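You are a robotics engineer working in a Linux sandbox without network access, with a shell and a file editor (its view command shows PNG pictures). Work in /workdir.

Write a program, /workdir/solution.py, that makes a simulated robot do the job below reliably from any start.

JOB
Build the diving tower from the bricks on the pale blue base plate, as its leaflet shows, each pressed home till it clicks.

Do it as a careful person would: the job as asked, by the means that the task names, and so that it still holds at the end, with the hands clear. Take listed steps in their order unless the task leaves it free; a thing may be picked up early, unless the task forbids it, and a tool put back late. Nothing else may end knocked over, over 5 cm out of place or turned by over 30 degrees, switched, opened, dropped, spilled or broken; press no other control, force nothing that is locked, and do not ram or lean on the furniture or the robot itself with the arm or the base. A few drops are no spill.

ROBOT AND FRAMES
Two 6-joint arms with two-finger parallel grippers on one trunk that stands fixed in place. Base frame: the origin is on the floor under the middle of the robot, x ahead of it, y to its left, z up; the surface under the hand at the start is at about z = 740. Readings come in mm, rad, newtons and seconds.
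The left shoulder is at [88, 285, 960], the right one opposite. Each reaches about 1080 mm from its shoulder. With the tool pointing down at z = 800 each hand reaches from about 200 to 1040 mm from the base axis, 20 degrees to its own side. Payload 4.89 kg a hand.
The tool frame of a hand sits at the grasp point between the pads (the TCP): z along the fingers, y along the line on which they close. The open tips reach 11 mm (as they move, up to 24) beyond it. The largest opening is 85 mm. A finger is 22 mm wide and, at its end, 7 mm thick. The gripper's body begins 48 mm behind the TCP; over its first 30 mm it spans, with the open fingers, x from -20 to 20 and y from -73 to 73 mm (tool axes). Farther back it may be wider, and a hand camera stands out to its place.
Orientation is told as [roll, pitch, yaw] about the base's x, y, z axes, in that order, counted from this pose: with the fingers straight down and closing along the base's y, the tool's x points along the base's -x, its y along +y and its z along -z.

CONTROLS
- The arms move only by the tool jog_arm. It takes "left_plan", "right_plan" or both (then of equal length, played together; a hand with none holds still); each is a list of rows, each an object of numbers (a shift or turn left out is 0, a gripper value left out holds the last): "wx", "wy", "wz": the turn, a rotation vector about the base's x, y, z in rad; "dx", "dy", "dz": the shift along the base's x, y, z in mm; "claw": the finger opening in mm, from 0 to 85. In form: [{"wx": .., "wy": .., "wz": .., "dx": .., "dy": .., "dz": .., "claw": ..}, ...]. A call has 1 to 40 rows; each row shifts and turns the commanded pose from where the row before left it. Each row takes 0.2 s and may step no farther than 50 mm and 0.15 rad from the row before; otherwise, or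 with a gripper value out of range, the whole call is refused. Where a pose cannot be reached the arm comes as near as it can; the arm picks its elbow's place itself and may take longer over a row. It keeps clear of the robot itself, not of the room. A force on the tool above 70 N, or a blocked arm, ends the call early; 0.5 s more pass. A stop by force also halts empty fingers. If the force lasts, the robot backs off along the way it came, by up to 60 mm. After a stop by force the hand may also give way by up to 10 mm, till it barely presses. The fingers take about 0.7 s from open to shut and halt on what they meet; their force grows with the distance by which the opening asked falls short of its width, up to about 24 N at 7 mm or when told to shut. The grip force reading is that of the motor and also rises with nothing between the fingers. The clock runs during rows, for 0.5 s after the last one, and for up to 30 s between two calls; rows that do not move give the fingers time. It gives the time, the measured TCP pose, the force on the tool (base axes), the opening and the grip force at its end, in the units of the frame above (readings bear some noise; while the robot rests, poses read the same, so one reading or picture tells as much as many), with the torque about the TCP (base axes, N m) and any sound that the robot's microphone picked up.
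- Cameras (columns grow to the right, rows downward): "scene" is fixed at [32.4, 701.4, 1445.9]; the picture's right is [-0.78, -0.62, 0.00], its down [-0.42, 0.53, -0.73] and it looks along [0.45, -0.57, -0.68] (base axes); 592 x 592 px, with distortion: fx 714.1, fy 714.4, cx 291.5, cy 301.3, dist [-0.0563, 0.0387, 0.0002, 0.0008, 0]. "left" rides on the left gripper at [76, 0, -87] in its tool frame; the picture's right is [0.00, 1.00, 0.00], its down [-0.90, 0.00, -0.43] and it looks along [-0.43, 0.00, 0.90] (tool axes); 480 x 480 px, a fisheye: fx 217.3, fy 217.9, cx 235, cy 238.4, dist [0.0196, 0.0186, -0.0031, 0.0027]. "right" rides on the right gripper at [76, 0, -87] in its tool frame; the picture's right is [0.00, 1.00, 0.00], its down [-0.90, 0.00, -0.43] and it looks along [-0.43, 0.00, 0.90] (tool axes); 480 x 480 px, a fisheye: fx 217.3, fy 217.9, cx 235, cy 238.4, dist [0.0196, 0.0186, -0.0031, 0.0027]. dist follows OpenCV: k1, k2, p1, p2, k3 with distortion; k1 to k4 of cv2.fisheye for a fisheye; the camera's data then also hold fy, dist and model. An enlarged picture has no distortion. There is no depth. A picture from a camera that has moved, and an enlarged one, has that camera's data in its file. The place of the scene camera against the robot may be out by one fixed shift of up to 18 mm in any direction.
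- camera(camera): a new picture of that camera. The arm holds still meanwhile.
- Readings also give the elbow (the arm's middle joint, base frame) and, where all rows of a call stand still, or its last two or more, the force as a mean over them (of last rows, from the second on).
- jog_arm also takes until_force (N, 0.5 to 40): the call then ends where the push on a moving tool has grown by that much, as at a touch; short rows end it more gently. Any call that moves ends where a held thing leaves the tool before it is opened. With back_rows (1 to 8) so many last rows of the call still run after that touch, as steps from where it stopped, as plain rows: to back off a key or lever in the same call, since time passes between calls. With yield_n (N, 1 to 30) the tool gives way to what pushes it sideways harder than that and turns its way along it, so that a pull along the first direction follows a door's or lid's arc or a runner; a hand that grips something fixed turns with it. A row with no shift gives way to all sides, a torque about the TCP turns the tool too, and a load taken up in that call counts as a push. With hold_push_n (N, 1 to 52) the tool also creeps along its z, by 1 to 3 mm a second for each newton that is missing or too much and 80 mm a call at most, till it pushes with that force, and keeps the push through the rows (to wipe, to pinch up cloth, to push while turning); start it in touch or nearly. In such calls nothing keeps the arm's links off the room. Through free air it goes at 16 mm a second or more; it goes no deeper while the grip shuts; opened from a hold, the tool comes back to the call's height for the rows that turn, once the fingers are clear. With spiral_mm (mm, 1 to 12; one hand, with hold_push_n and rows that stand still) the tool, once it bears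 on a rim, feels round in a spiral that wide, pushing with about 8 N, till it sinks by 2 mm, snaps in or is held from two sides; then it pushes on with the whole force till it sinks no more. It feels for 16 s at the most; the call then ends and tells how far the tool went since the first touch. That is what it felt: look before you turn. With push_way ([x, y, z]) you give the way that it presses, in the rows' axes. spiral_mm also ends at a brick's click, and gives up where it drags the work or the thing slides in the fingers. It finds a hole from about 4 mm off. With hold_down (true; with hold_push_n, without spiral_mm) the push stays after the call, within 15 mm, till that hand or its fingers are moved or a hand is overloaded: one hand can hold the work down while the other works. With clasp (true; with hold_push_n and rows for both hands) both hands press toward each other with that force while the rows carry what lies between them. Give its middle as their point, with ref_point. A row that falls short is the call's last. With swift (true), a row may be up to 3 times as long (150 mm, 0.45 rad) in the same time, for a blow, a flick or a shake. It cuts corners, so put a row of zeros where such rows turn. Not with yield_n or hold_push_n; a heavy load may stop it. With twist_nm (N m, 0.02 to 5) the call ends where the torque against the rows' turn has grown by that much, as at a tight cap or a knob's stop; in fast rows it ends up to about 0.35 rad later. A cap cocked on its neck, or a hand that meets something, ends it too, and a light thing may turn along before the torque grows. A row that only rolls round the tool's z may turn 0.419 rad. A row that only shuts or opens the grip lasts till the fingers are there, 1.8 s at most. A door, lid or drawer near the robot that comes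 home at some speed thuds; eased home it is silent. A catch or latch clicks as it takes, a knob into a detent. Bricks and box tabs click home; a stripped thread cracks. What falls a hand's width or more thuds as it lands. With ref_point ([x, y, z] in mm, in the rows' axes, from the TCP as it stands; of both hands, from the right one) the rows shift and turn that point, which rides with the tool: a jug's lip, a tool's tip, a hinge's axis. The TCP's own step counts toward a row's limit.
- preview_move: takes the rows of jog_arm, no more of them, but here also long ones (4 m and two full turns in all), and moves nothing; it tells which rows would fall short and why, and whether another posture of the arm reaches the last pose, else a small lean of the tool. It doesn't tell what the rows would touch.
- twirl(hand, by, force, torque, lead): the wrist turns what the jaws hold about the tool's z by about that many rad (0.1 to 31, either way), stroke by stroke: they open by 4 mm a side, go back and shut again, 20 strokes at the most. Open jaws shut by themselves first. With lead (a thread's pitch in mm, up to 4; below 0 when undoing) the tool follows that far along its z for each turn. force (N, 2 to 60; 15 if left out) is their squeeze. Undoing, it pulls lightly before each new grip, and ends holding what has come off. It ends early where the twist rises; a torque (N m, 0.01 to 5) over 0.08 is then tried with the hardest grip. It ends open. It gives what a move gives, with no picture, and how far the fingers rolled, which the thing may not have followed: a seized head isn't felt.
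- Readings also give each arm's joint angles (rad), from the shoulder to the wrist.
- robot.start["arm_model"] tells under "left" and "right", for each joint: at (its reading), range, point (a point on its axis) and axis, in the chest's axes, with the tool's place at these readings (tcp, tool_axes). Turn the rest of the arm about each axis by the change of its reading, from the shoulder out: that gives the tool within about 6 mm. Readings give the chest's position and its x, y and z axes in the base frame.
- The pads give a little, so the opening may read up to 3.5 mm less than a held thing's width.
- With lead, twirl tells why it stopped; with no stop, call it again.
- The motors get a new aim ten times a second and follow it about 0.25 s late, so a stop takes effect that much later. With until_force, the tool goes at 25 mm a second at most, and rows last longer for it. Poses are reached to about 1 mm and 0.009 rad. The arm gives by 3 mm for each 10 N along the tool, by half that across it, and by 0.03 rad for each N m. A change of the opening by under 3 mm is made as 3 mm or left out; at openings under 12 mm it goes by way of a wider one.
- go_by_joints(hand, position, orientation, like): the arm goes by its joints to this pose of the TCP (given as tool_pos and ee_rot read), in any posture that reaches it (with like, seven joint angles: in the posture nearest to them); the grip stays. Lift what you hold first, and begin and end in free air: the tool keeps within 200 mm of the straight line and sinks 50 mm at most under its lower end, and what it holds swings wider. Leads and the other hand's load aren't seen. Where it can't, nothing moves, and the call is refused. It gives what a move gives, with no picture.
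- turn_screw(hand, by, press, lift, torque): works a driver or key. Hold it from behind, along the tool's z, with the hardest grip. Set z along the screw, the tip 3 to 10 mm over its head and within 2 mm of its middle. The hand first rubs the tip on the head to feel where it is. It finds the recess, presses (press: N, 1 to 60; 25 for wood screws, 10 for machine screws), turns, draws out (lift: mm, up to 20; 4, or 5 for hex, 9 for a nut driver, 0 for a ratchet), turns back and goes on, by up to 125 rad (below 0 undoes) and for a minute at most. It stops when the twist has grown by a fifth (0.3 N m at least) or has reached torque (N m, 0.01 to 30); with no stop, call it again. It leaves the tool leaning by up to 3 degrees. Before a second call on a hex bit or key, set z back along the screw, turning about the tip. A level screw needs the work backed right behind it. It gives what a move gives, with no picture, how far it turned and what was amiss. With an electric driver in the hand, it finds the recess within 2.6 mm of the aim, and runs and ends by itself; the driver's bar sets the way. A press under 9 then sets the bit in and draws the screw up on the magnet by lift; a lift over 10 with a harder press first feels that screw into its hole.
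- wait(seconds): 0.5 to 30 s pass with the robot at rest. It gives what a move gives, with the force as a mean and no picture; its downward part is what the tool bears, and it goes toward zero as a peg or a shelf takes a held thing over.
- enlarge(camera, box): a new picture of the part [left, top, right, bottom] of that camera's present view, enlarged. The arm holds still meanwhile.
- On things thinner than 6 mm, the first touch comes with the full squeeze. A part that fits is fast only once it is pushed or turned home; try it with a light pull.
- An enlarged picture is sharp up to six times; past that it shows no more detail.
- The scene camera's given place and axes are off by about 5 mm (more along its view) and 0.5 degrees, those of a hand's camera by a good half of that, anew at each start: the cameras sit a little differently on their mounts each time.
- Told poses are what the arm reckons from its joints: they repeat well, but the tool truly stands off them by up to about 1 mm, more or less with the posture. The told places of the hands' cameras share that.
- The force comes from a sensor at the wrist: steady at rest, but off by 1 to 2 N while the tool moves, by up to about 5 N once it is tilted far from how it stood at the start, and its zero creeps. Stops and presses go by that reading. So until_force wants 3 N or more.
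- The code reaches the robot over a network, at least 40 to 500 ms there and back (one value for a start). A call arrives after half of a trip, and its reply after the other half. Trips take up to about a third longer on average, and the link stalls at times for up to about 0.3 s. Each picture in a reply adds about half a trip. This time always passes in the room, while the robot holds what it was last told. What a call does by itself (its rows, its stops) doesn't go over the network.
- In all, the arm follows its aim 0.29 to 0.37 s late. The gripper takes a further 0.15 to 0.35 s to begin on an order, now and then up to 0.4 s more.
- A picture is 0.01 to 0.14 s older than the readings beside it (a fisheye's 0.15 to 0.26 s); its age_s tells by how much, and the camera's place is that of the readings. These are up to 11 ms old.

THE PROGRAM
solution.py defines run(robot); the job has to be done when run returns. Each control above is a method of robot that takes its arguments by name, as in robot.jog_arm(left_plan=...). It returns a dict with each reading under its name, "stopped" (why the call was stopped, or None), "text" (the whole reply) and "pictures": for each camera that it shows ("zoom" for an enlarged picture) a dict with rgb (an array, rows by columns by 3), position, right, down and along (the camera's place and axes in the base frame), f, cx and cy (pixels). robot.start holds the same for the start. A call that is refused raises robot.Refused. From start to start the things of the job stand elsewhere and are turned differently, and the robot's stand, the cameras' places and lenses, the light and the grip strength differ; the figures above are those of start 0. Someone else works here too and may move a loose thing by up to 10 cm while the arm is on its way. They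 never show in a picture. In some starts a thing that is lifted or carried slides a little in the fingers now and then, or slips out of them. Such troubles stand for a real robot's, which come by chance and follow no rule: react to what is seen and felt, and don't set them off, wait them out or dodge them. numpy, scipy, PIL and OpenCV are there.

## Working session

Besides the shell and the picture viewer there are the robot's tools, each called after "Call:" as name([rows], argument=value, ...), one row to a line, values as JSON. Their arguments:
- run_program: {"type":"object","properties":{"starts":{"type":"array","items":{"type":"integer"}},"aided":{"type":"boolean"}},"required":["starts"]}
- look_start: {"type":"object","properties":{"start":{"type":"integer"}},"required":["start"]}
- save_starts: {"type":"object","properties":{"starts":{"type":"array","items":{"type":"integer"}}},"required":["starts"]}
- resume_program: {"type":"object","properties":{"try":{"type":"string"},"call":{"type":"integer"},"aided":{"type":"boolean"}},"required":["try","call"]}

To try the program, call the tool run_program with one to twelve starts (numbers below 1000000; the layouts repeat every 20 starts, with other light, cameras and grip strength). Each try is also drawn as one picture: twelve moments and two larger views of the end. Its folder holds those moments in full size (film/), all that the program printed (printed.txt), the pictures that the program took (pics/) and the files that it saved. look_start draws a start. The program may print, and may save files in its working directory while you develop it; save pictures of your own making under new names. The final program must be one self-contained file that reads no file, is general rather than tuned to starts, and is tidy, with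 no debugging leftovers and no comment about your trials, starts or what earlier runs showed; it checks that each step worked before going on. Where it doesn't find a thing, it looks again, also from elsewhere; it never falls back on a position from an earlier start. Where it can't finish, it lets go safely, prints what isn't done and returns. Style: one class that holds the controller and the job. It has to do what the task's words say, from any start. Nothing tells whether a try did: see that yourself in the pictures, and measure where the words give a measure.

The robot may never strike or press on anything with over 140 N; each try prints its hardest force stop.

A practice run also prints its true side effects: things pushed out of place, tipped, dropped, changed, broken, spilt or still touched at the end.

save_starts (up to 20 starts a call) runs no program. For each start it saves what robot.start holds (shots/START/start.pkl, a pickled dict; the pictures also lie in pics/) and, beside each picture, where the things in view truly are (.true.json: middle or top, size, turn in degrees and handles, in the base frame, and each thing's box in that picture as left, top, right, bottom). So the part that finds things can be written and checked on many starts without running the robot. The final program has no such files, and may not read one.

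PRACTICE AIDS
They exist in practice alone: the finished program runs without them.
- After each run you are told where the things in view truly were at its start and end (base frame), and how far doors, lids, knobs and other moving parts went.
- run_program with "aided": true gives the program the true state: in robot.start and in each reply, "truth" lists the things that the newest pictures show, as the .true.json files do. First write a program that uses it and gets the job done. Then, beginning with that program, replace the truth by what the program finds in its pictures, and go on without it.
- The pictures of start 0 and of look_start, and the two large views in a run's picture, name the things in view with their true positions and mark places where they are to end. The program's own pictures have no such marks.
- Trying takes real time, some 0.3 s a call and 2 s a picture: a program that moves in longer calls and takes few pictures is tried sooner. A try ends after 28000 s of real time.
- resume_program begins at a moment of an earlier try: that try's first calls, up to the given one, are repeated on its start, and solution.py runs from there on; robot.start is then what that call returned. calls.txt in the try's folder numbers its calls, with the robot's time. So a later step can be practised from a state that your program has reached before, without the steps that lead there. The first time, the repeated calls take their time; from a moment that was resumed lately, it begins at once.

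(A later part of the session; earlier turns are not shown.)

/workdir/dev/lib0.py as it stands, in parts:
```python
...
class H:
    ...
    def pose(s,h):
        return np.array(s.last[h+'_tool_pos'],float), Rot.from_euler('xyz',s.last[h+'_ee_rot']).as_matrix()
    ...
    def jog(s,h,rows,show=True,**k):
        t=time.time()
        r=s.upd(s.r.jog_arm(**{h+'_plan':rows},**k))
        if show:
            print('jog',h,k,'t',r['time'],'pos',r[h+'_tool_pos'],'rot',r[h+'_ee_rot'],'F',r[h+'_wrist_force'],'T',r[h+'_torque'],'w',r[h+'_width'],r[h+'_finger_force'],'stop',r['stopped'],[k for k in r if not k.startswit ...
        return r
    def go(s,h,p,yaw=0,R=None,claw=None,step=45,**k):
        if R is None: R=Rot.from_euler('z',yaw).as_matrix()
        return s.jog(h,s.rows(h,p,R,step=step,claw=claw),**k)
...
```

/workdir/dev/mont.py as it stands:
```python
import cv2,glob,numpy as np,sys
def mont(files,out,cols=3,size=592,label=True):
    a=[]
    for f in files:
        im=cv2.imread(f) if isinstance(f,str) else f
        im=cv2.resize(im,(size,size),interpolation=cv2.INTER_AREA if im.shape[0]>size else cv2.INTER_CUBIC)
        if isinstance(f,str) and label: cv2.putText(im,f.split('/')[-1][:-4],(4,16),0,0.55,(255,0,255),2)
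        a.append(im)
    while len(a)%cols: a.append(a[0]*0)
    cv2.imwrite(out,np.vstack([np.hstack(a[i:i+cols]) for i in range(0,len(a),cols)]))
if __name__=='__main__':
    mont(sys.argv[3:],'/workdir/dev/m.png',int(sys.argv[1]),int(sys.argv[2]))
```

View /workdir/dev/m.png

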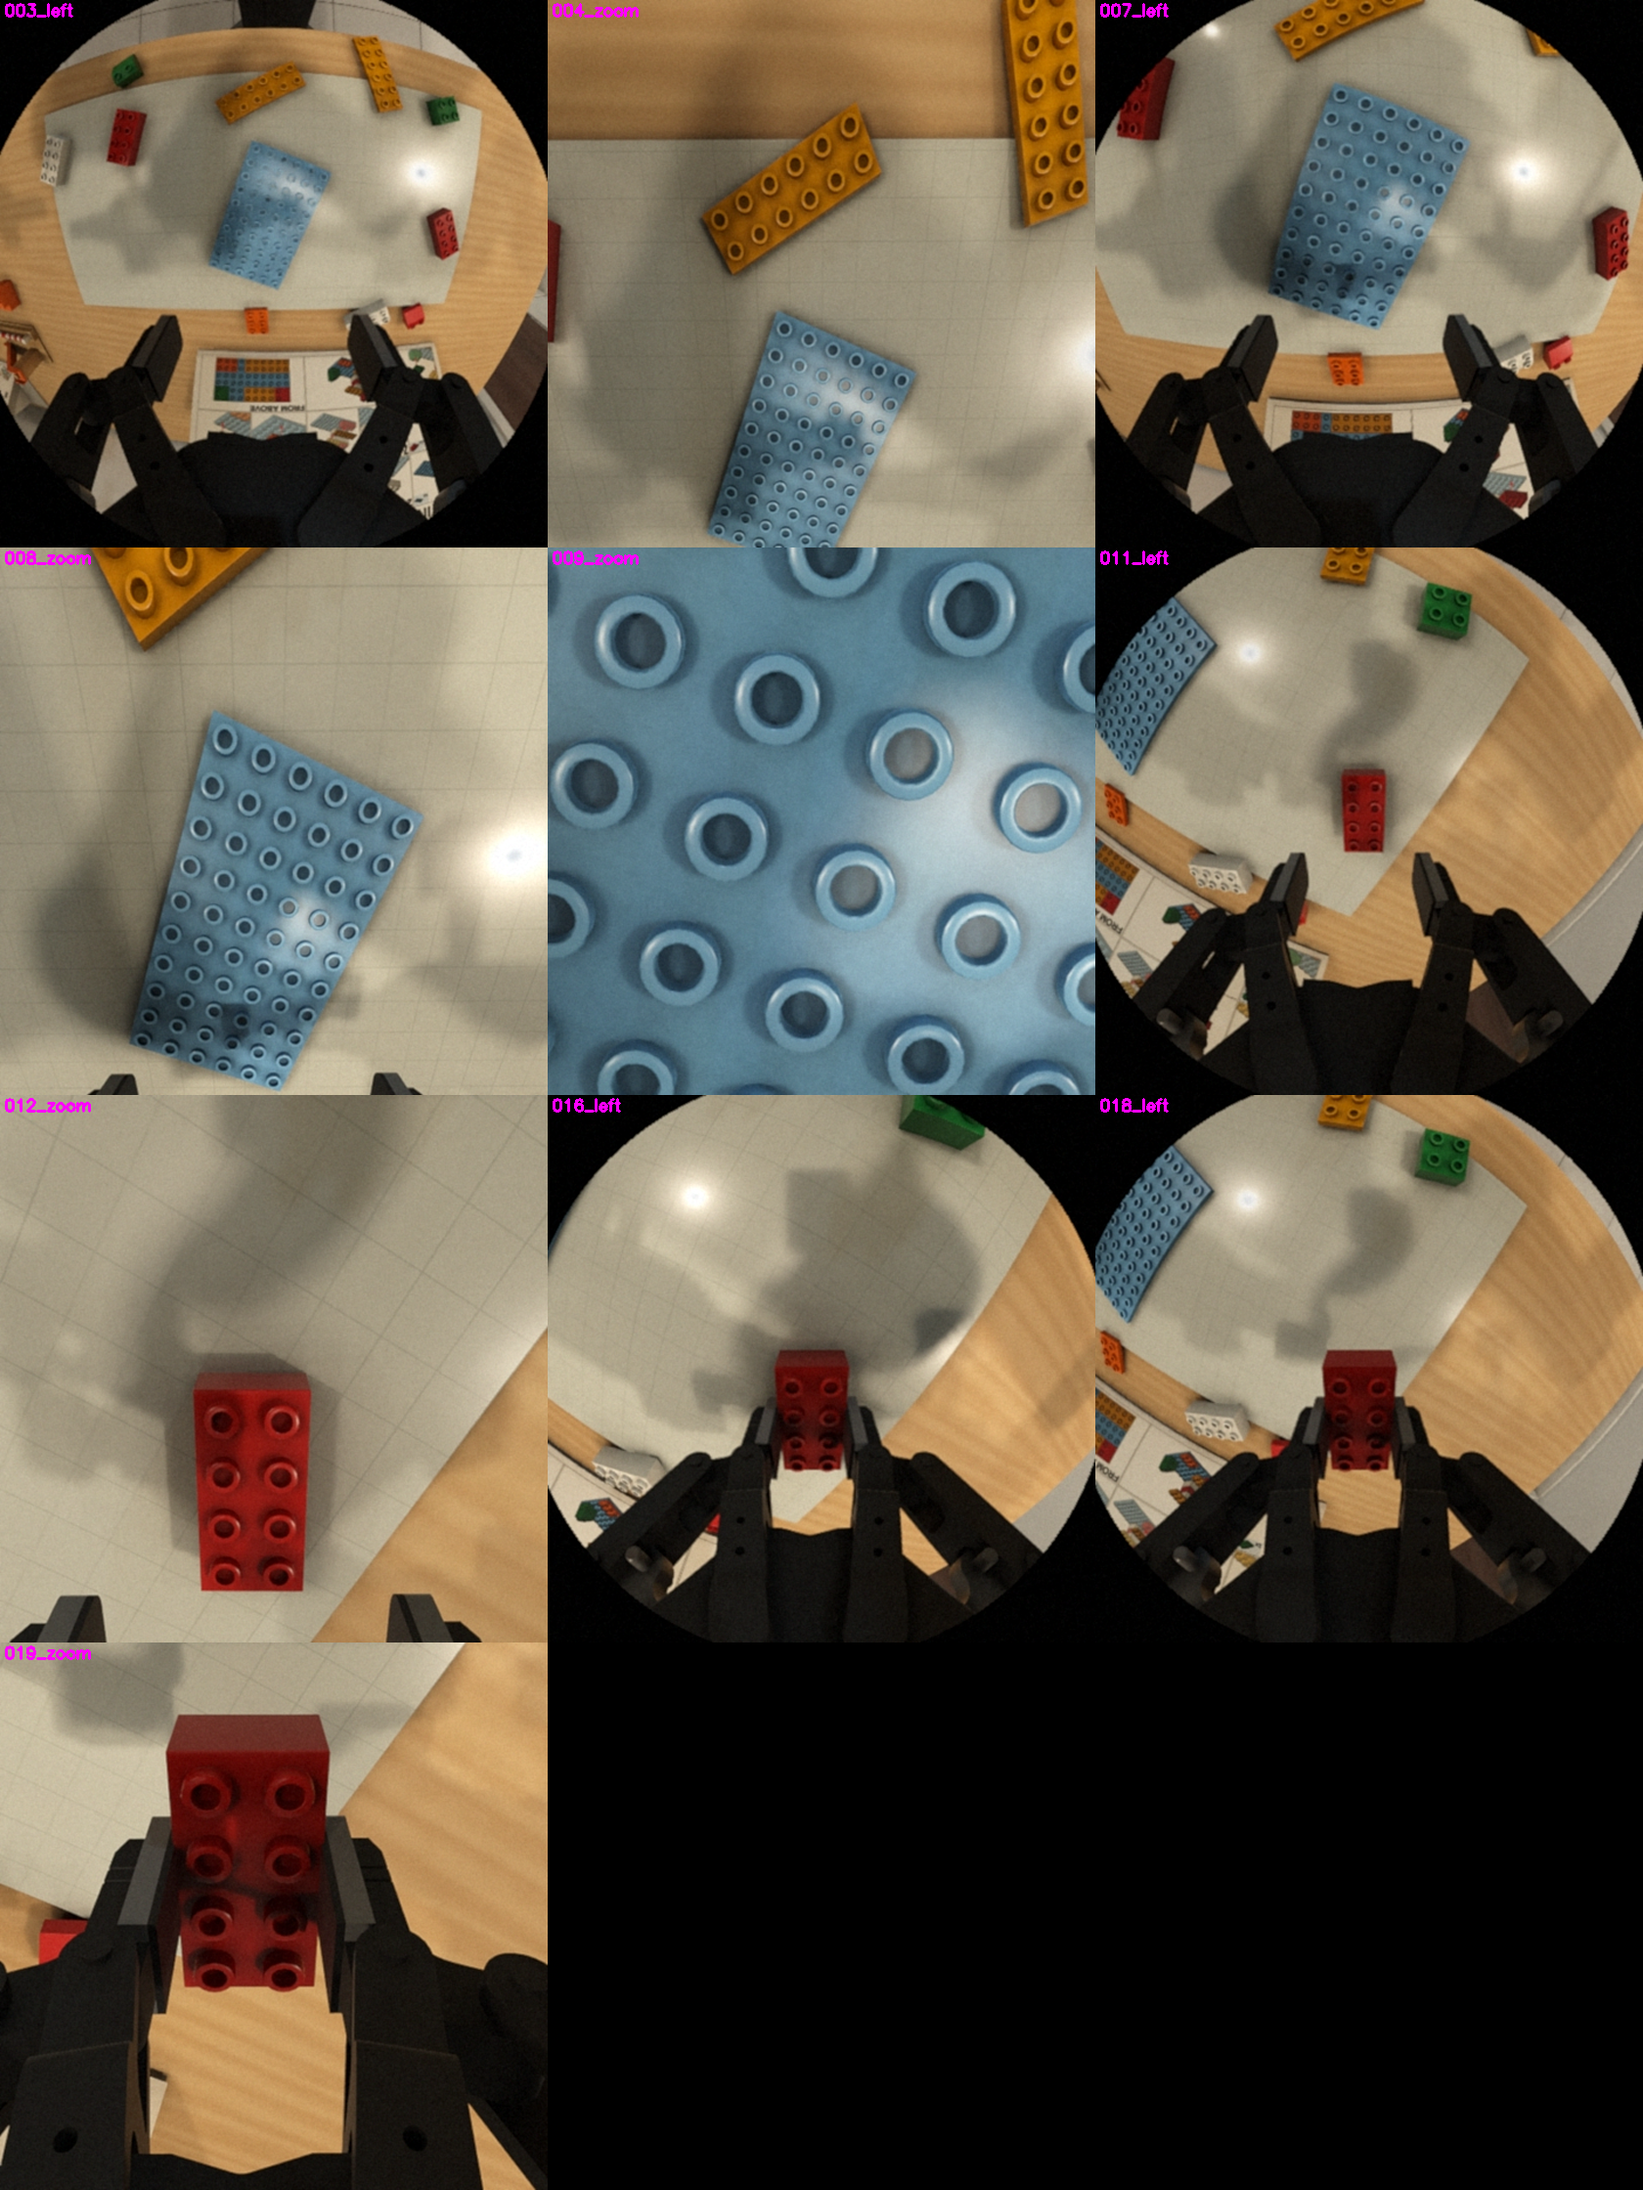

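```bash
cd /workdir; cat dev/lib0.py > solution.py; cat >> solution.py <<'E'
def run(robot):
    h=H(robot)
    r=h.go('right',[450,-400,1000])
    r=h.go('left',[450,110,850])
    print('--- small moves')
    for i in range(3): h.jog('left',[dict()])
    for i in range(5): h.jog('left',[dict(dx=0.3)])
    for i in range(3): h.jog('left',[dict(dx=-0.3)])
    for i in range(3): h.jog('left',[dict(wy=0.003)])
    r=robot.wait(seconds=1); print(r['left_tool_pos'],r['left_ee_rot'],r['left_wrist_force'])
    r=robot.wait(seconds=1); print(r['left_tool_pos'],r['left_ee_rot'],r['left_wrist_force'])
    for i in range(4): h.go('left',[450,110,850])
    print('--- tips')
    for w in (85,60,45,32,25,12,0):
        h.go('left',[450,110,790],claw=w)
        h.jog('left',[dict(claw=w)])
        r=h.jog('left',[dict(dz=-2)]*20,until_force=4)
        print(r['text'] if w==85 else '')
        h.jog('left',[dict()]*2)
        h.jog('left',[dict(dz=-1)])
        h.jog('left',[dict(dz=-1)])
    h.go('left',[450,110,790],claw=55)
    print('--- place')
    a=np.radians(30)
    h.go('left',[470,219,830],yaw=a)
    h.go('left',[470,219,777],yaw=a)
    h.jog('left',[dict(claw=0)])
    h.go('left',[470,219,830],yaw=a)
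    P=np.array([462,-23]); b=np.radians(158-180); u=np.array([np.cos(b),np.sin(b)]); v=np.array([-u[1],u[0]])
    c=P-48*u+32*v
    h.go('left',[*c,830],yaw=b)
    h.go('left',[*c,792],yaw=b)
    h.go('left',[*c,792],yaw=b)
    r=robot.enlarge(camera='left',box=[150,170,330,350])
    r=h.jog('left',[dict(dz=-1)]*15,until_force=4)
    r=robot.enlarge(camera='left',box=[150,170,330,350])
    for i in range(10):
        r=h.jog('left',[dict(dz=-1.5)])
        if 'click' in r['text']: print(r['text']); break
    r=robot.enlarge(camera='left',box=[150,170,330,350])
    h.jog('left',[dict(claw=50)])
    h.go('left',[*c,850],yaw=b)
    r=robot.enlarge(camera='left',box=[150,170,330,350])
    print([t for t in r['truth'] if 'red' in t['name'] or 'base' in t['name']])
E
```

```text
(no output)
```

Call:
run_program(starts=[13], aided=true)

```text
start 13: the program ran to its end; ended at 110 s after 86 calls; force stops 0; side effects: none; picture: runs/005_start13/film.png
truly, at the start (base frame, mm): light blue base plate middle [462.0, -23.0, 751.0], turned 158.0 degrees; white two-by-four brick middle [359.0, -305.0, 758.0], turned 155.0 degrees; red two-by-four brick middle [470.0, 219.0, 758.0], turned -150.0 degrees; white two-by-four brick middle [604.0, 124.0, 756.0], turned -60.0 degrees; yellow two-by-six building plate middle [279.0, 105.0, 750.0], turned -162.0 degrees; red two-by-two sloped brick middle [606.0, 207.0, 755.0], turned -153.0 degrees; red two-by-four brick middle [352.0, -186.0, 758.0], turned 161.0 degrees; yellow two-by-six building plate middle [315.0, -29.0, 751.0], turned 119.0 degrees; orange two-by-three building plate middle [609.0, -37.0, 749.0], turned -178.0 degrees; green two-by-two brick middle [311.0, 192.0, 758.0],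 turned -158.0 degrees; green two-by-two sloped brick middle [266.0, -187.0, 752.0], turned -158.0 degrees; diving tower leaflet middle [770.0, 73.0, 873.0], turned -91.0 degrees; brick work board middle [440.0, -30.0, 743.0], turned -90.0 degrees; tower staircase middle [575.0, -550.0, 775.0], turned -90.0 degrees
truly, at the end (base frame, mm): light blue base plate middle [462.0, -23.0, 751.0], turned 158.0 degrees; white two-by-four brick middle [359.0, -305.0, 758.0], turned 155.0 degrees; red two-by-four brick middle [430.0, 25.0, 764.0], turned 158.0 degrees; white two-by-four brick middle [607.0, 124.0, 756.0], turned -62.0 degrees; yellow two-by-six building plate middle [279.0, 106.0, 750.0], turned -162.0 degrees; red two-by-two sloped brick middle [609.0, 206.0, 755.0], turned -155.0 degrees; red two-by-four brick middle [352.0, -186.0, 758.0], turned 161.0 degrees; yellow two-by-six building plate middle [315.0, -29.0, 751.0], turned 119.0 degrees; orange two-by-three building plate middle [610.0, -38.0, 749.0], turned -178.0 degrees; green two-by-two brick middle [311.0, 192.0, 758.0], turned -158.0 degrees; green two-by-two sloped brick middle [266.0, -187.0, 752.0], turned -158.0 degrees; brick work board middle [440.0, -30.0, 743.0], turned -90.0 degrees; tower staircase middle [575.0, -550.0, 775.0], turned -90.0 degrees; diving tower leaflet middle [770.0, 73.0, 873.0], turned -91.0 degrees; slide tower middle [575.0, -630.0, 781.0], turned -90.0 degrees; beaded lane line middle [675.0, -625.0, 763.0], turned -90.0 degrees
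.8] T [0.11, 0.08, 0.0] w 31.7 32.9 stop None ["left joints allow a turn about the tool's z of"] None [] 2.8s
jog left {} t 105.1 pos [429.9, 24.8, 786.5] rot [-0.002, 0.0, -0.381] F [-3.7, 2.9, 18.2] T [0.11, 0.07, -0.01] w 31.7 33.0 stop None ["left joints allow a turn about the tool's z of"] None [] 2.7s
jog left {} t 106.1 pos [430.1, 24.8, 786.4] rot [-0.002, 0.0, -0.381] F [-4.1, 3.3, 20.5] T [0.11, 0.11, -0.02] w 31.7 33.3 stop None ["left joints allow a turn about the tool's z of"] None [] 2.6s
jog left {} t 107.0 pos [429.8, 24.8, 784.0] rot [-0.002, 0.0, -0.383] F [-3.7, 2.8, 19.6] T [0.12, 0.14, 0.02] w 31.7 32.8 stop None ["left joints allow a turn about the tool's z of", 'heard'] None [] 2.7s
time: 107.0
left_tool_pos: [429.8, 24.8, 784.0]
left_ee_rot: [-0.002, 0.0, -0.383]
left_wrist_force: [-3.7, 2.8, 19.6]
left_torque: [0.12, 0.14, 0.02]
left_width: 31.7
left_finger_force: 32.8
left_joint angles: [0.567, 0.464, 0.0, 2.037, 2.501, 1.569, 0.187]
left_elbow: [216.9, 312.0, 1340.0]
right_tool_pos: [449.6, -399.7, 1000.4]
right_ee_rot: [0.002, 0.002, -0.004]
right_wrist_force: [1.1, 0.3, -0.3]
right_torque: [-0.05, 0.16, -0.01]
right_width: 85.1
right_finger_force: 0.1
right_joint angles: [-0.298, -0.244, 0.0, 2.152, 1.906, 1.569, -0.295]
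right_elbow: [-36.0, -383.3, 1372.2]
left joints allow a turn about the tool's z of: [3.142, -2.793]
chest position: [-0.4, 0.1, 960.0]
chest axes: [[1.0, 0.0, 0.0003], [0.0, 1.0, 0.0], [-0.0003, 0.0, 1.0]]
heard: click
jog left {} t 109.1 pos [429.7, 24.8, 783.9] rot [0.0, 0.0, -0.381] F [0.2, -0.2, 0.3] T [0.05, 0.03, 0.02] w 50.4 0.0 stop None ["left joints allow a turn about the tool's z of"] None [] 4.0s
jog left {} t 110.3 pos [429.4, 25.4, 842.9] rot [-0.002, -0.001, -0.389] F [-0.1, 0.1, -0.2] T [-0.02, -0.02, -0.01] w 50.4 0.0 stop None ["left joints allow a turn about the tool's z of"] None [] 0.7s
[{'name': 'light blue base plate', 'centre': [462.0, -23.0, 751.0], 'size': [160.0, 96.0, 11.0], 'yaw': 158.0, 'tilt': 0, 'foot_top_z': [746.0, 757.0]}, {'name': 'red two-by-four brick', 'centre': [430.0, 25.0, 764.0], 'size': [64.0, 32.0, 23.0], 'yaw': 158.0, 'tilt': 0, 'foot_top_z': [752.0, 776.0]}, {'name': 'red two-by-two sloped brick', 'centre': [609.0, 206.0, 755.0], 'size': [32.0, 32.0, 23.0], 'yaw': -155.0, 'tilt': 13, 'foot_top_z': [740.0, 770.0]}, {'name': 'red two-by-four brick', 'centre': [352.0, -186.0, 758.0], 'size': [64.0, 32.0, 23.0], 'yaw': 161.0, 'tilt': 0, 'foot_top_z': [746.0, 769.0]}]
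```

```bash
cd /workdir; d=$(ls -d runs/* | tail -1); cut -c1-600 $d/printed.txt | sed 's/\["left joints allow a turn about the tool.s z of"\]//'; python3 dev/mont.py 4 480 $(ls $d/pics/*.png | tail -n +4)
```

```text
jog right {} t 1.9 pos [449.5, -399.9, 1000.1] rot [0.006, -0.002, -0.004] F [0.7, -0.1, -0.2] T [0.03, 0.13, 0.01] w 85.1 0.1 stop None ["right joints allow a turn about the tool's z of"] None [] 1.1s
jog left {} t 4.3 pos [450.5, 110.4, 850.1] rot [0.002, -0.002, 0.0] F [0.2, 0.2, 0.4] T [-0.01, 0.04, 0.01] w 85.1 0.1 stop None  None [] 1.3s
--- small moves
jog left {} t 5.2 pos [449.9, 110.1, 850.2] rot [0.0, 0.0, 0.0] F [0.4, 0.2, 0.7] T [-0.02, 0.07, 0.01] w 85.1 0.0 stop None  None [] 0.6s
jog left {} t 6.2 pos [449.9, 110.1, 850.2] rot [0.0, 0.0, 0.0] F [0.2, -0.3, 0.3] T [0.06, 0.05, 0.01] w 85.1 0.2 stop None  None [] 0.8s
jog left {} t 7.1 pos [450.0, 110.1, 850.2] rot [0.0, 0.0, 0.0] F [0.2, 0.0, 0.5] T [0.01, 0.04, 0.01] w 85.1 0.0 stop None  None [] 0.6s
jog left {} t 8.1 pos [451.0, 109.8, 849.9] rot [0.0, 0.0, 0.0] F [-0.1, 0.1, 0.3] T [0.01, -0.01, 0.01] w 85.1 0.1 stop None  None [] 0.5s
jog left {} t 9.0 pos [450.8, 109.7, 850.0] rot [0.0, 0.0, 0.0] F [0.1, 0.1, 0.3] T [0.0, 0.03, 0.0] w 85.1 0.0 stop None  None [] 0.5s
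jog left {} t 10.0 pos [450.8, 109.7, 849.9] rot [0.0, 0.0, 0.0] F [-0.2, 0.1, 0.2] T [0.01, -0.02, 0.0] w 85.1 0.0 stop None  None [] 0.5s
jog left {} t 10.9 pos [451.5, 110.0, 850.0] rot [0.0, 0.0, 0.0] F [0.1, 0.1, 0.3] T [0.0, 0.02, 0.01] w 85.1 0.0 stop None  None [] 0.5s
jog left {} t 11.9 pos [451.4, 109.9, 850.1] rot [0.0, 0.0, 0.0] F [0.1, 0.2, 0.1] T [-0.02, 0.02, 0.01] w 85.1 0.0 stop None  None [] 0.8s
jog left {} t 12.8 pos [451.4, 109.9, 850.1] rot [0.0, 0.0, 0.0] F [0.2, 0.2, 0.1] T [-0.01, 0.04, 0.01] w 85.1 0.0 stop None  None [] 0.6s
jog left {} t 13.8 pos [451.4, 109.9, 850.1] rot [0.0, 0.0, 0.0] F [0.0, 0.2, 0.3] T [-0.01, 0.01, 0.0] w 85.1 0.1 stop None  None [] 0.5s
jog left {} t 14.7 pos [451.4, 109.9, 850.1] rot [0.0, 0.0, 0.0] F [-0.1, 0.3, 0.1] T [-0.03, -0.01, 0.01] w 85.1 0.1 stop None  None [] 0.5s
jog left {} t 15.7 pos [451.4, 109.9, 850.1] rot [0.0, 0.0, 0.0] F [-0.3, 0.0, 0.2] T [0.01, -0.04, 0.0] w 85.1 0.0 stop None  None [] 0.5s
jog left {} t 16.6 pos [450.8, 109.7, 850.2] rot [0.0, 0.0, 0.0] F [0.7, 0.1, 0.3] T [-0.01, 0.1, 0.01] w 85.1 0.2 stop None  None [] 0.5s
jog left {} t 17.6 pos [450.9, 109.8, 850.2] rot [-0.003, 0.007, 0.0] F [0.1, 0.5, 0.5] T [-0.05, 0.03, 0.0] w 85.1 0.0 stop None  None [] 0.8s
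[451.0, 109.8, 850.2] [-0.003, 0.007, 0.0] [0.2, 0.7, 1.0]
[451.0, 109.8, 850.2] [-0.003, 0.007, 0.0] [0.2, 0.6, 1.0]
jog left {} t 21.7 pos [449.6, 110.0, 850.3] rot [0.0, 0.0, 0.0] F [0.6, 0.0, 0.4] T [0.01, 0.09, 0.0] w 85.1 0.0 stop None  None [] 0.5s
jog left {} t 22.6 pos [449.8, 110.1, 850.3] rot [0.0, 0.0, 0.0] F [0.4, 0.1, 0.1] T [-0.02, 0.05, 0.0] w 85.1 0.0 stop None  None [] 0.8s
jog left {} t 23.6 pos [450.8, 110.7, 849.3] rot [0.0, 0.0, 0.0] F [0.2, -0.2, 0.0] T [0.03, 0.03, 0.01] w 85.1 0.0 stop None  None [] 0.5s
jog left {} t 24.5 pos [450.1, 108.9, 850.5] rot [0.0, 0.0, 0.0] F [0.4, 0.5, 0.0] T [-0.07, 0.06, 0.0] w 85.1 0.1 stop None  None [] 0.6s
--- tips
jog left {} t 25.7 pos [449.6, 110.6, 790.1] rot [0.0, 0.0, 0.0] F [0.1, 0.2, 0.4] T [-0.02, 0.0, 0.01] w 85.1 0.0 stop None  None [] 0.7s
jog left {} t 26.6 pos [449.5, 110.5, 790.1] rot [0.0, 0.0, 0.0] F [-0.1, 0.1, 0.4] T [0.0, -0.03, 0.01] w 85.1 0.0 stop None  None [] 0.6s
jog left {'until_force': 4} t 31.0 pos [449.9, 110.0, 756.7] rot [0.0, 0.0, 0.0] F [-0.1, -0.2, 1.7] T [0.04, 0.0, 0.02] w 85.1 0.1 stop stopped in row 19 (left hand): the force on the tool changed by as much as was asked; the commanded pose now lies on the row's line, as far along as the tool got ["left joints allow a turn about the tool's z of", 'stopped in row 19 (left hand)'] None [] 4.3s
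time: 31.0
left_tool_pos: [449.9, 110.0, 756.7]
left_ee_rot: [0.0, 0.0, 0.0]
left_wrist_force: [-0.1, -0.2, 1.7]
left_torque: [0.04, 0.0, 0.02]
left_width: 85.1
left_finger_force: 0.1
left_joint angles: [0.4, 0.459, 0.0, 2.173, 2.632, 1.571, 0.4]
left_elbow: [231.0, 339.8, 1341.0]
right_tool_pos: [449.9, -399.8, 1000.3]
right_ee_rot: [0.002, 0.002, -0.004]
right_wrist_force: [0.7, -0.1, -0.7]
right_torque: [0.02, 0.12, 0.01]
right_width: 85.1
right_finger_force: 0.0
right_joint angles: [-0.298, -0.244, 0.0, 2.152, 1.906, 1.569, -0.295]
right_elbow: [-36.0, -383.3, 1372.2]
left joints allow a turn about the tool's z of: [3.316, -2.618]
chest position: [-0.1, 0.1, 960.0]
chest axes: [[1.0, 0.0, 0.0], [0.0, 1.0, 0.0], [0.0, 0.0, 1.0]]
stopped in row 19 (left hand): the force on the tool changed by as much as was asked; the commanded pose now lies on the row's line, as far along as the tool got
jog left {} t 32.2 pos [449.9, 110.0, 756.7] rot [0.0, 0.0, 0.0] F [0.0, 0.0, 0.7] T [0.03, -0.01, 0.02] w 85.1 0.1 stop None  None [] 4.8s
jog left {} t 33.1 pos [449.9, 110.0, 756.7] rot [0.0, 0.0, 0.0] F [-0.5, 0.1, 3.6] T [0.06, 0.02, 0.0] w 85.1 0.0 stop None  None [] 3.7s
jog left {} t 34.1 pos [449.9, 110.0, 756.7] rot [0.0, 0.0, 0.0] F [-1.1, 0.2, 6.4] T [0.09, 0.03, 0.0] w 85.1 0.0 stop None  None [] 4.0s
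jog left {} t 35.7 pos [450.0, 110.1, 788.3] rot [0.007, 0.002, 0.0] F [0.3, 0.1, 0.0] T [0.0, 0.05, -0.01] w 60.0 0.1 stop None  None [] 2.4s
jog left {} t 36.6 pos [450.0, 110.1, 788.3] rot [0.007, 0.002, 0.0] F [0.4, 0.4, -0.5] T [-0.05, 0.06, 0.0] w 60.0 0.0 stop None  None [] 0.6s
jog left {'until_force': 4} t 40.0 pos [449.9, 110.2, 764.8] rot [0.005, 0.002, 0.0] F [0.1, 0.1, 0.8] T [-0.01, 0.0, 0.01] w 60.0 0.9 stop stopped in row 14 (left hand): the force on the tool changed by as much as was asked; the commanded pose now lies on the row's line, as far along as the tool got ["left joints allow a turn about the tool's z of", 'stopped in row 14 (left hand)'] None [] 4.4s

jog left {} t 41.1 pos [449.9, 110.2, 764.8] rot [0.007, 0.002, 0.0] F [0.0, 0.4, 1.3] T [-0.05, 0.0, 0.01] w 60.0 0.1 stop None  None [] 5.0s
jog left {} t 42.1 pos [449.9, 110.2, 764.7] rot [0.005, 0.002, 0.0] F [-0.4, 1.1, 3.6] T [-0.11, -0.03, 0.01] w 60.0 0.1 stop None  None [] 4.2s
jog left {} t 43.0 pos [449.9, 110.1, 764.5] rot [0.002, 0.0, 0.0] F [-0.9, 0.8, 5.8] T [-0.12, -0.02, 0.02] w 60.5 0.6 stop None  None [] 4.4s
jog left {} t 44.6 pos [449.6, 110.2, 788.4] rot [0.0, 0.0, 0.0] F [0.0, -0.1, 0.0] T [0.03, -0.01, -0.01] w 44.8 0.0 stop None  None [] 2.7s
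jog left {} t 45.6 pos [449.6, 110.2, 788.3] rot [0.0, 0.0, 0.0] F [-0.1, 0.0, -0.2] T [0.0, -0.02, -0.01] w 44.8 0.1 stop None  None [] 0.6s
jog left {'until_force': 4} t 48.7 pos [450.2, 109.8, 767.8] rot [0.0, 0.0, 0.0] F [0.2, 0.7, 1.6] T [-0.1, 0.02, 0.01] w 45.1 0.3 stop stopped in row 13 (left hand): the force on the tool changed by as much as was asked; the commanded pose now lies on the row's line, as far along as the tool got ["left joints allow a turn about the tool's z of", 'stopped in row 13 (left hand)'] None [] 3.9s

jog left {} t 49.9 pos [450.2, 109.8, 767.8] rot [0.0, 0.0, 0.0] F [0.6, 0.7, 0.9] T [-0.08, 0.06, 0.02] w 44.8 0.0 stop None  None [] 5.3s
jog left {} t 50.8 pos [450.2, 109.8, 767.8] rot [0.0, 0.0, 0.0] F [-0.1, 1.0, 3.4] T [-0.08, 0.08, -0.01] w 44.8 0.1 stop None  None [] 4.3s
jog left {} t 51.8 pos [450.2, 109.8, 767.8] rot [0.0, 0.0, 0.0] F [-0.7, 1.2, 6.2] T [-0.07, 0.1, 0.02] w 44.8 0.2 stop None  None [] 4.1s
jog left {} t 53.4 pos [449.6, 110.5, 788.2] rot [0.0, 0.0, 0.0] F [0.2, 0.1, -0.1] T [0.0, 0.03, -0.01] w 32.3 0.0 stop None  None [] 2.5s
jog left {} t 54.3 pos [449.6, 110.5, 788.1] rot [0.0, 0.0, 0.0] F [0.0, 0.1, 0.0] T [0.0, 0.0, -0.01] w 32.3 0.0 stop None  None [] 0.6s
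jog left {'until_force': 4} t 57.3 pos [449.9, 110.3, 769.4] rot [0.0, 0.0, 0.0] F [0.0, 0.3, 1.1] T [-0.04, -0.03, 0.01] w 32.3 0.1 stop stopped in row 12 (left hand): the force on the tool changed by as much as was asked; the commanded pose now lies on the row's line, as far along as the tool got ["left joints allow a turn about the tool's z of", 'stopped in row 12 (left hand)'] None [] 4.1s

jog left {} t 58.4 pos [449.9, 110.3, 769.5] rot [0.0, 0.0, 0.0] F [-0.2, 0.2, 0.9] T [-0.02, -0.05, 0.01] w 32.3 0.1 stop None  None [] 4.2s
jog left {} t 59.4 pos [449.9, 110.3, 769.4] rot [0.0, 0.0, 0.0] F [-0.6, 0.5, 3.6] T [-0.04, -0.01, 0.01] w 32.3 0.1 stop None  None [] 3.6s
jog left {} t 60.3 pos [449.9, 110.2, 769.4] rot [0.0, 0.0, 0.0] F [-1.0, 0.8, 6.4] T [-0.03, 0.04, 0.01] w 32.3 0.0 stop None  None [] 4.5s
jog left {} t 61.9 pos [449.7, 110.4, 787.5] rot [0.0, 0.0, 0.0] F [0.2, 0.3, -0.4] T [-0.02, 0.02, -0.01] w 24.3 0.1 stop None  None [] 2.7s
jog left {} t 62.9 pos [449.7, 110.4, 787.5] rot [0.0, 0.0, 0.0] F [0.0, 0.0, -0.6] T [0.01, -0.01, -0.01] w 24.3 0.1 stop None  None [] 0.6s
jog left {'until_force': 4} t 65.8 pos [450.1, 110.1, 769.7] rot [0.0, 0.0, 0.0] F [0.0, -0.1, 1.1] T [0.01, -0.03, 0.02] w 24.3 0.1 stop stopped in row 11 (left hand): the force on the tool changed by as much as was asked; the commanded pose now lies on the row's line, as far along as the tool got ["left joints allow a turn about the tool's z of", 'stopped in row 11 (left hand)'] None [] 4.0s

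jog left {} t 66.9 pos [450.1, 110.2, 769.8] rot [0.0, 0.0, 0.0] F [-0.4, -0.1, 0.6] T [0.02, -0.05, 0.01] w 24.3 0.0 stop None  None [] 4.3s
jog left {} t 67.9 pos [450.1, 110.1, 769.7] rot [0.0, 0.0, 0.0] F [-0.7, 0.3, 3.7] T [-0.01, -0.02, 0.01] w 24.3 0.1 stop None  None [] 3.6s
jog left {} t 68.8 pos [450.1, 110.1, 769.7] rot [0.0, 0.0, 0.0] F [-1.4, 0.8, 6.2] T [-0.01, 0.01, 0.01] w 24.3 0.1 stop None  None [] 3.9s
jog left {} t 70.4 pos [450.1, 110.3, 788.0] rot [0.0, 0.0, 0.0] F [0.2, -0.1, -0.3] T [0.01, 0.02, -0.02] w 11.5 0.2 stop None  None [] 2.4s
jog left {} t 71.4 pos [450.1, 110.3, 788.0] rot [0.0, 0.0, 0.0] F [0.5, -0.2, 0.2] T [0.04, 0.07, -0.02] w 11.5 0.0 stop None  None [] 0.5s
jog left {'until_force': 4} t 74.3 pos [449.8, 109.9, 770.3] rot [0.0, 0.0, 0.0] F [0.1, -0.1, 0.6] T [0.02, 0.0, 0.01] w 11.5 0.0 stop stopped in row 12 (left hand): the force on the tool changed by as much as was asked; the commanded pose now lies on the row's line, as far along as the tool got ["left joints allow a turn about the tool's z of", 'stopped in row 12 (left hand)'] None [] 3.9s

jog left {} t 75.4 pos [449.8, 109.9, 770.3] rot [0.0, 0.0, 0.0] F [-0.3, 0.2, 0.4] T [-0.02, -0.05, 0.01] w 11.5 0.1 stop None  None [] 4.0s
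jog left {} t 76.4 pos [449.8, 109.9, 770.3] rot [0.0, 0.0, 0.0] F [-1.1, 0.2, 3.0] T [0.03, -0.08, 0.02] w 11.5 0.0 stop None  None [] 3.6s
jog left {} t 77.3 pos [449.8, 109.9, 770.3] rot [0.0, 0.0, 0.0] F [-1.3, 0.6, 5.8] T [0.05, 0.0, 0.01] w 11.5 0.0 stop None  None [] 4.2s
jog left {} t 79.0 pos [449.8, 110.3, 788.0] rot [0.0, 0.0, 0.0] F [-0.1, 0.3, 0.0] T [-0.02, -0.01, -0.03] w 0.0 24.0 stop None  None [] 2.9s
jog left {} t 80.0 pos [449.8, 110.3, 788.0] rot [0.0, 0.0, 0.0] F [0.4, 0.2, -0.1] T [-0.02, 0.06, -0.01] w 0.0 24.1 stop None  None [] 0.7s
jog left {'until_force': 4} t 82.8 pos [450.2, 110.1, 769.8] rot [0.0, 0.0, 0.0] F [0.3, -0.4, 0.3] T [0.05, 0.03, 0.01] w 0.0 23.1 stop stopped in row 12 (left hand): the force on the tool changed by as much as was asked; the commanded pose now lies on the row's line, as far along as the tool got ["left joints allow a turn about the tool's z of", 'stopped in row 12 (left hand)'] None [] 4.4s

jog left {} t 84.0 pos [450.2, 110.1, 769.8] rot [0.0, 0.0, 0.0] F [0.3, -0.4, 0.5] T [0.07, 0.05, 0.02] w 0.0 23.9 stop None  None [] 4.4s
jog left {} t 85.0 pos [450.2, 110.1, 769.8] rot [0.0, 0.0, 0.0] F [-0.4, 0.1, 2.9] T [0.07, 0.03, 0.02] w 0.0 22.9 stop None  None [] 3.5s
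jog left {} t 85.9 pos [450.2, 110.1, 769.8] rot [0.0, 0.0, 0.0] F [-1.2, 0.3, 5.6] T [0.09, 0.02, 0.04] w 0.0 22.1 stop None  None [] 3.9s
jog left {} t 87.6 pos [449.5, 110.0, 788.3] rot [0.0, 0.0, 0.0] F [0.1, 0.1, -0.4] T [0.0, 0.01, -0.02] w 54.7 0.0 stop None  None [] 2.6s
--- place
jog left {} t 89.3 pos [469.7, 219.1, 828.9] rot [0.0, 0.002, 0.526] F [0.2, 0.1, 0.0] T [-0.01, 0.01, 0.01] w 54.7 0.0 stop None  None [] 1.0s
jog left {} t 90.5 pos [470.4, 218.8, 778.0] rot [0.003, 0.002, 0.524] F [0.4, -0.2, 0.4] T [0.04, 0.04, 0.01] w 54.7 0.0 stop None  None [] 0.8s
jog left {} t 92.7 pos [470.5, 218.8, 777.3] rot [0.002, 0.0, 0.524] F [0.4, 0.0, 0.5] T [-0.01, 0.06, 0.0] w 31.7 32.9 stop None  None [] 3.9s
jog left {} t 93.8 pos [469.9, 219.5, 830.9] rot [0.002, 0.0, 0.524] F [0.3, -0.3, -0.4] T [0.04, 0.02, -0.01] w 31.7 32.7 stop None  None [] 1.6s
jog left {} t 96.0 pos [429.5, 24.7, 829.7] rot [-0.009, 0.0, -0.391] F [-0.1, 0.2, -0.2] T [-0.03, 0.0, 0.01] w 31.7 32.8 stop None  None [] 2.1s
jog left {} t 96.9 pos [429.4, 24.1, 792.2] rot [0.007, 0.0, -0.38] F [-0.1, 0.1, 0.2] T [0.01, 0.0, 0.01] w 31.7 33.0 stop None  None [] 1.2s
jog left {} t 97.9 pos [429.7, 25.1, 792.0] rot [-0.005, 0.0, -0.381] F [-0.5, -0.1, 0.3] T [0.04, -0.07, 0.0] w 31.7 32.8 stop None  None [] 0.9s
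jog left {'until_force': 4} t 100.3 pos [429.9, 24.9, 787.0] rot [-0.002, 0.0, -0.381] F [-0.1, -0.3, 0.2] T [0.02, -0.02, 0.01] w 31.7 32.3 stop stopped in row 8 (left hand): the force on the tool changed by as much as was asked; the commanded pose now lies on the row's line, as far along as the tool got ["left joints allow a turn about the tool's z of", 'stopped in row 8 (left hand)'] None [] 3.7s
jog left {} t 101.3 pos [429.8, 24.9, 787.0] rot [-0.002, 0.0, -0.381] F [-0.7, 0.0, 3.1] T [0.07, 0.0, 0.01] w 31.7 32.7 stop None  None [] 3.0s
jog left {} t 102.3 pos [429.8, 24.9, 787.0] rot [-0.002, 0.0, -0.381] F [-1.8, 1.1, 8.0] T [0.05, -0.02, 0.01] w 31.7 33.0 stop None  None [] 3.2s
jog left {} t 103.2 pos [429.8, 24.9, 786.9] rot [-0.002, 0.0, -0.381] F [-2.0, 1.6, 10.4] T [0.06, 0.04, 0.0] w 31.7 32.9 stop None  None [] 2.9s
jog left {} t 104.2 pos [429.9, 24.8, 786.7] rot [-0.002, 0.0, -0.381] F [-3.1, 2.3, 15.8] T [0.11, 0.08, 0.0] w 31.7 32.9 stop None  None [] 2.8s
jog left {} t 105.1 pos [429.9, 24.8, 786.5] rot [-0.002, 0.0, -0.381] F [-3.7, 2.9, 18.2] T [0.11, 0.07, -0.01] w 31.7 33.0 stop None  None [] 2.7s
jog left {} t 106.1 pos [430.1, 24.8, 786.4] rot [-0.002, 0.0, -0.381] F [-4.1, 3.3, 20.5] T [0.11, 0.11, -0.02] w 31.7 33.3 stop None  None [] 2.6s
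jog left {} t 107.0 pos [429.8, 24.8, 784.0] rot [-0.002, 0.0, -0.383] F [-3.7, 2.8, 19.6] T [0.12, 0.14, 0.02] w 31.7 32.8 stop None ["left joints allow a turn about the tool's z of", 'heard'] None [] 2.7s
time: 107.0
left_tool_pos: [429.8, 24.8, 784.0]
left_ee_rot: [-0.002, 0.0, -0.383]
left_wrist_force: [-3.7, 2.8, 19.6]
left_torque: [0.12, 0.14, 0.02]
left_width: 31.7
left_finger_force: 32.8
left_joint angles: [0.567, 0.464, 0.0, 2.037, 2.501, 1.569, 0.187]
left_elbow: [216.9, 312.0, 1340.0]
right_tool_pos: [449.6, -399.7, 1000.4]
right_ee_rot: [0.002, 0.002, -0.004]
right_wrist_force: [1.1, 0.3, -0.3]
right_torque: [-0.05, 0.16, -0.01]
right_width: 85.1
right_finger_force: 0.1
right_joint angles: [-0.298, -0.244, 0.0, 2.152, 1.906, 1.569, -0.295]
right_elbow: [-36.0, -383.3, 1372.2]
left joints allow a turn about the tool's z of: [3.142, -2.793]
chest position: [-0.4, 0.1, 960.0]
chest axes: [[1.0, 0.0, 0.0003], [0.0, 1.0, 0.0], [-0.0003, 0.0, 1.0]]
heard: click
jog left {} t 109.1 pos [429.7, 24.8, 783.9] rot [0.0, 0.0, -0.381] F [0.2, -0.2, 0.3] T [0.05, 0.03, 0.02] w 50.4 0.0 stop None  None [] 4.0s
jog left {} t 110.3 pos [429.4, 25.4, 842.9] rot [-0.002, -0.001, -0.389] F [-0.1, 0.1, -0.2] T [-0.02, -0.02, -0.01] w 50.4 0.0 stop None  None [] 0.7s
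[{'name': 'light blue base plate', 'centre': [462.0, -23.0, 751.0], 'size': [160.0, 96.0, 11.0], 'yaw': 158.0, 'tilt': 0, 'foot_top_z': [746.0, 757.0]}, {'name': 'red two-by-four brick', 'centre': [430.0, 25.0, 764.0], 'size': [64.0, 32.0, 23.0], 'yaw': 158.0, 'tilt': 0, 'foot_top_z': [752.0, 776.0]}, {'name': 'red two-by-two sloped brick', 'centre': [609.0, 206.0, 755.0], 'size': [32.0, 32.0, 23.0], 'yaw': -155.0, 'tilt': 13, 'foot_top_z': [740.0, 770.0]}, {'name': 'red two-by-four brick', 'centre': [352.0, -186.0, 758.0], 'size': [64.0, 32.0, 23.0], 'yaw': 161.0, 'tilt': 0, 'foot_top_z': [74
```

View /workdir/dev/m.png

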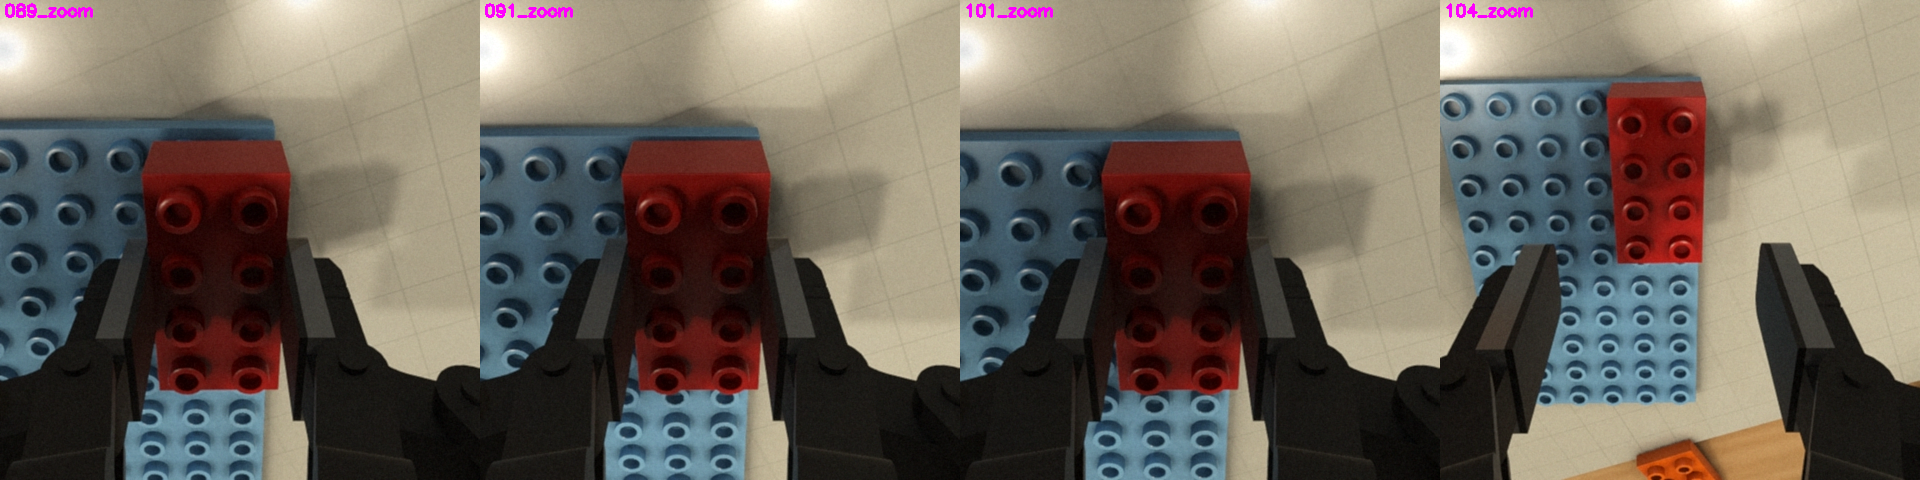

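```bash
cd /workdir; cat dev/lib0.py > solution.py; cat >> solution.py <<'E'
def run(robot):
    h=H(robot)
    r=h.go('right',[380,-600,1050])
    r=h.go('left',[400,420,900])
    p0,_=h.pose('left')
    def pv(p,yaw):
        d=np.array(p,float)-p0
        r=robot.preview_move(left_plan=[dict(dx=d[0],dy=d[1],wz=yaw),dict(dz=d[2])])
        return r['text']
    for p in ([282,493,777],[310,420,777],[290,420,777],[270,420,777],[233,271,777],[260,271,777]):
        for y in (-137,-47,43,133,0):
            print(p,y,pv(p,np.radians(y)))
    for x in (940,960,970,980,990): print(x,pv([x,420,777],0))
    for p in ([230,-293,777],[400,-300,777],[500,-200,777],[214,-124,777]): print(p,pv(p,0))
E
python3 - <<'E'
import json,pickle,numpy as np,cv2,sys
sys.path.insert(0,'/workdir/dev')
def proj(p,X):
    R=np.array([p['right'],p['down'],p['along']]); c=(X-p['position'])@R.T
    if p.get('model')=='fisheye':
        r=np.hypot(c[...,0],c[...,1]); t=np.arctan2(r,c[...,2]); k=p['dist']
        s=t*(1+k[0]*t**2+k[1]*t**4+k[2]*t**6+k[3]*t**8)/np.maximum(r,1e-9)
        return np.stack([p['f']*s*c[...,0]+p['cx'],p['fy']*s*c[...,1]+p['cy']],-1)
    x=c[...,0]/c[...,2];y=c[...,1]/c[...,2];r2=x*x+y*y;k=p['dist'];s=1+k[0]*r2+k[1]*r2*r2
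    return np.stack([p['f']*s*x+p['cx'],p['fy']*s*y+p['cy']],-1)
out=[]
for s in range(20):
    st=pickle.load(open(f'/workdir/shots/{s}/start.pkl','rb'))
    T=[t for c in ['scene','left','right'] for t in json.load(open(f'/workdir/shots/{s}/pics/000_{c}.true.json'))['things'] if 'diving tower leaf' in t['name']]
    if not T: print(s,'no leaflet truth'); out.append(cv2.resize(st['pictures']['scene']['rgb'],(420,300))); continue
    t=T[0]; a=np.radians(t['yaw']); u=np.array([np.cos(a),np.sin(a),0]); v=np.array([-u[1],u[0],0])
    foot=np.array([*t['centre'][:2],740])-96*v; up=v*np.sin(np.radians(27))+np.array([0,0,np.cos(np.radians(27))])
    U,V=np.meshgrid(np.arange(-210,210),np.arange(300,0,-1))
    X=foot+U[...,None]*u+V[...,None]*up
    p=st['pictures']['scene']; m=proj(p,X).astype(np.float32)
    im=cv2.remap(p['rgb'],m[...,0],m[...,1],cv2.INTER_CUBIC); cv2.putText(im,str(s),(370,25),0,0.8,(255,0,255),2); out.append(im)
cv2.imwrite('/workdir/dev/m.png',np.vstack([np.hstack(out[i:i+4]) for i in range(0,20,4)])[...,::-1])
E
```

```text
9 no leaflet truth
10 no leaflet truth
16 no leaflet truth
17 no leaflet truth
```

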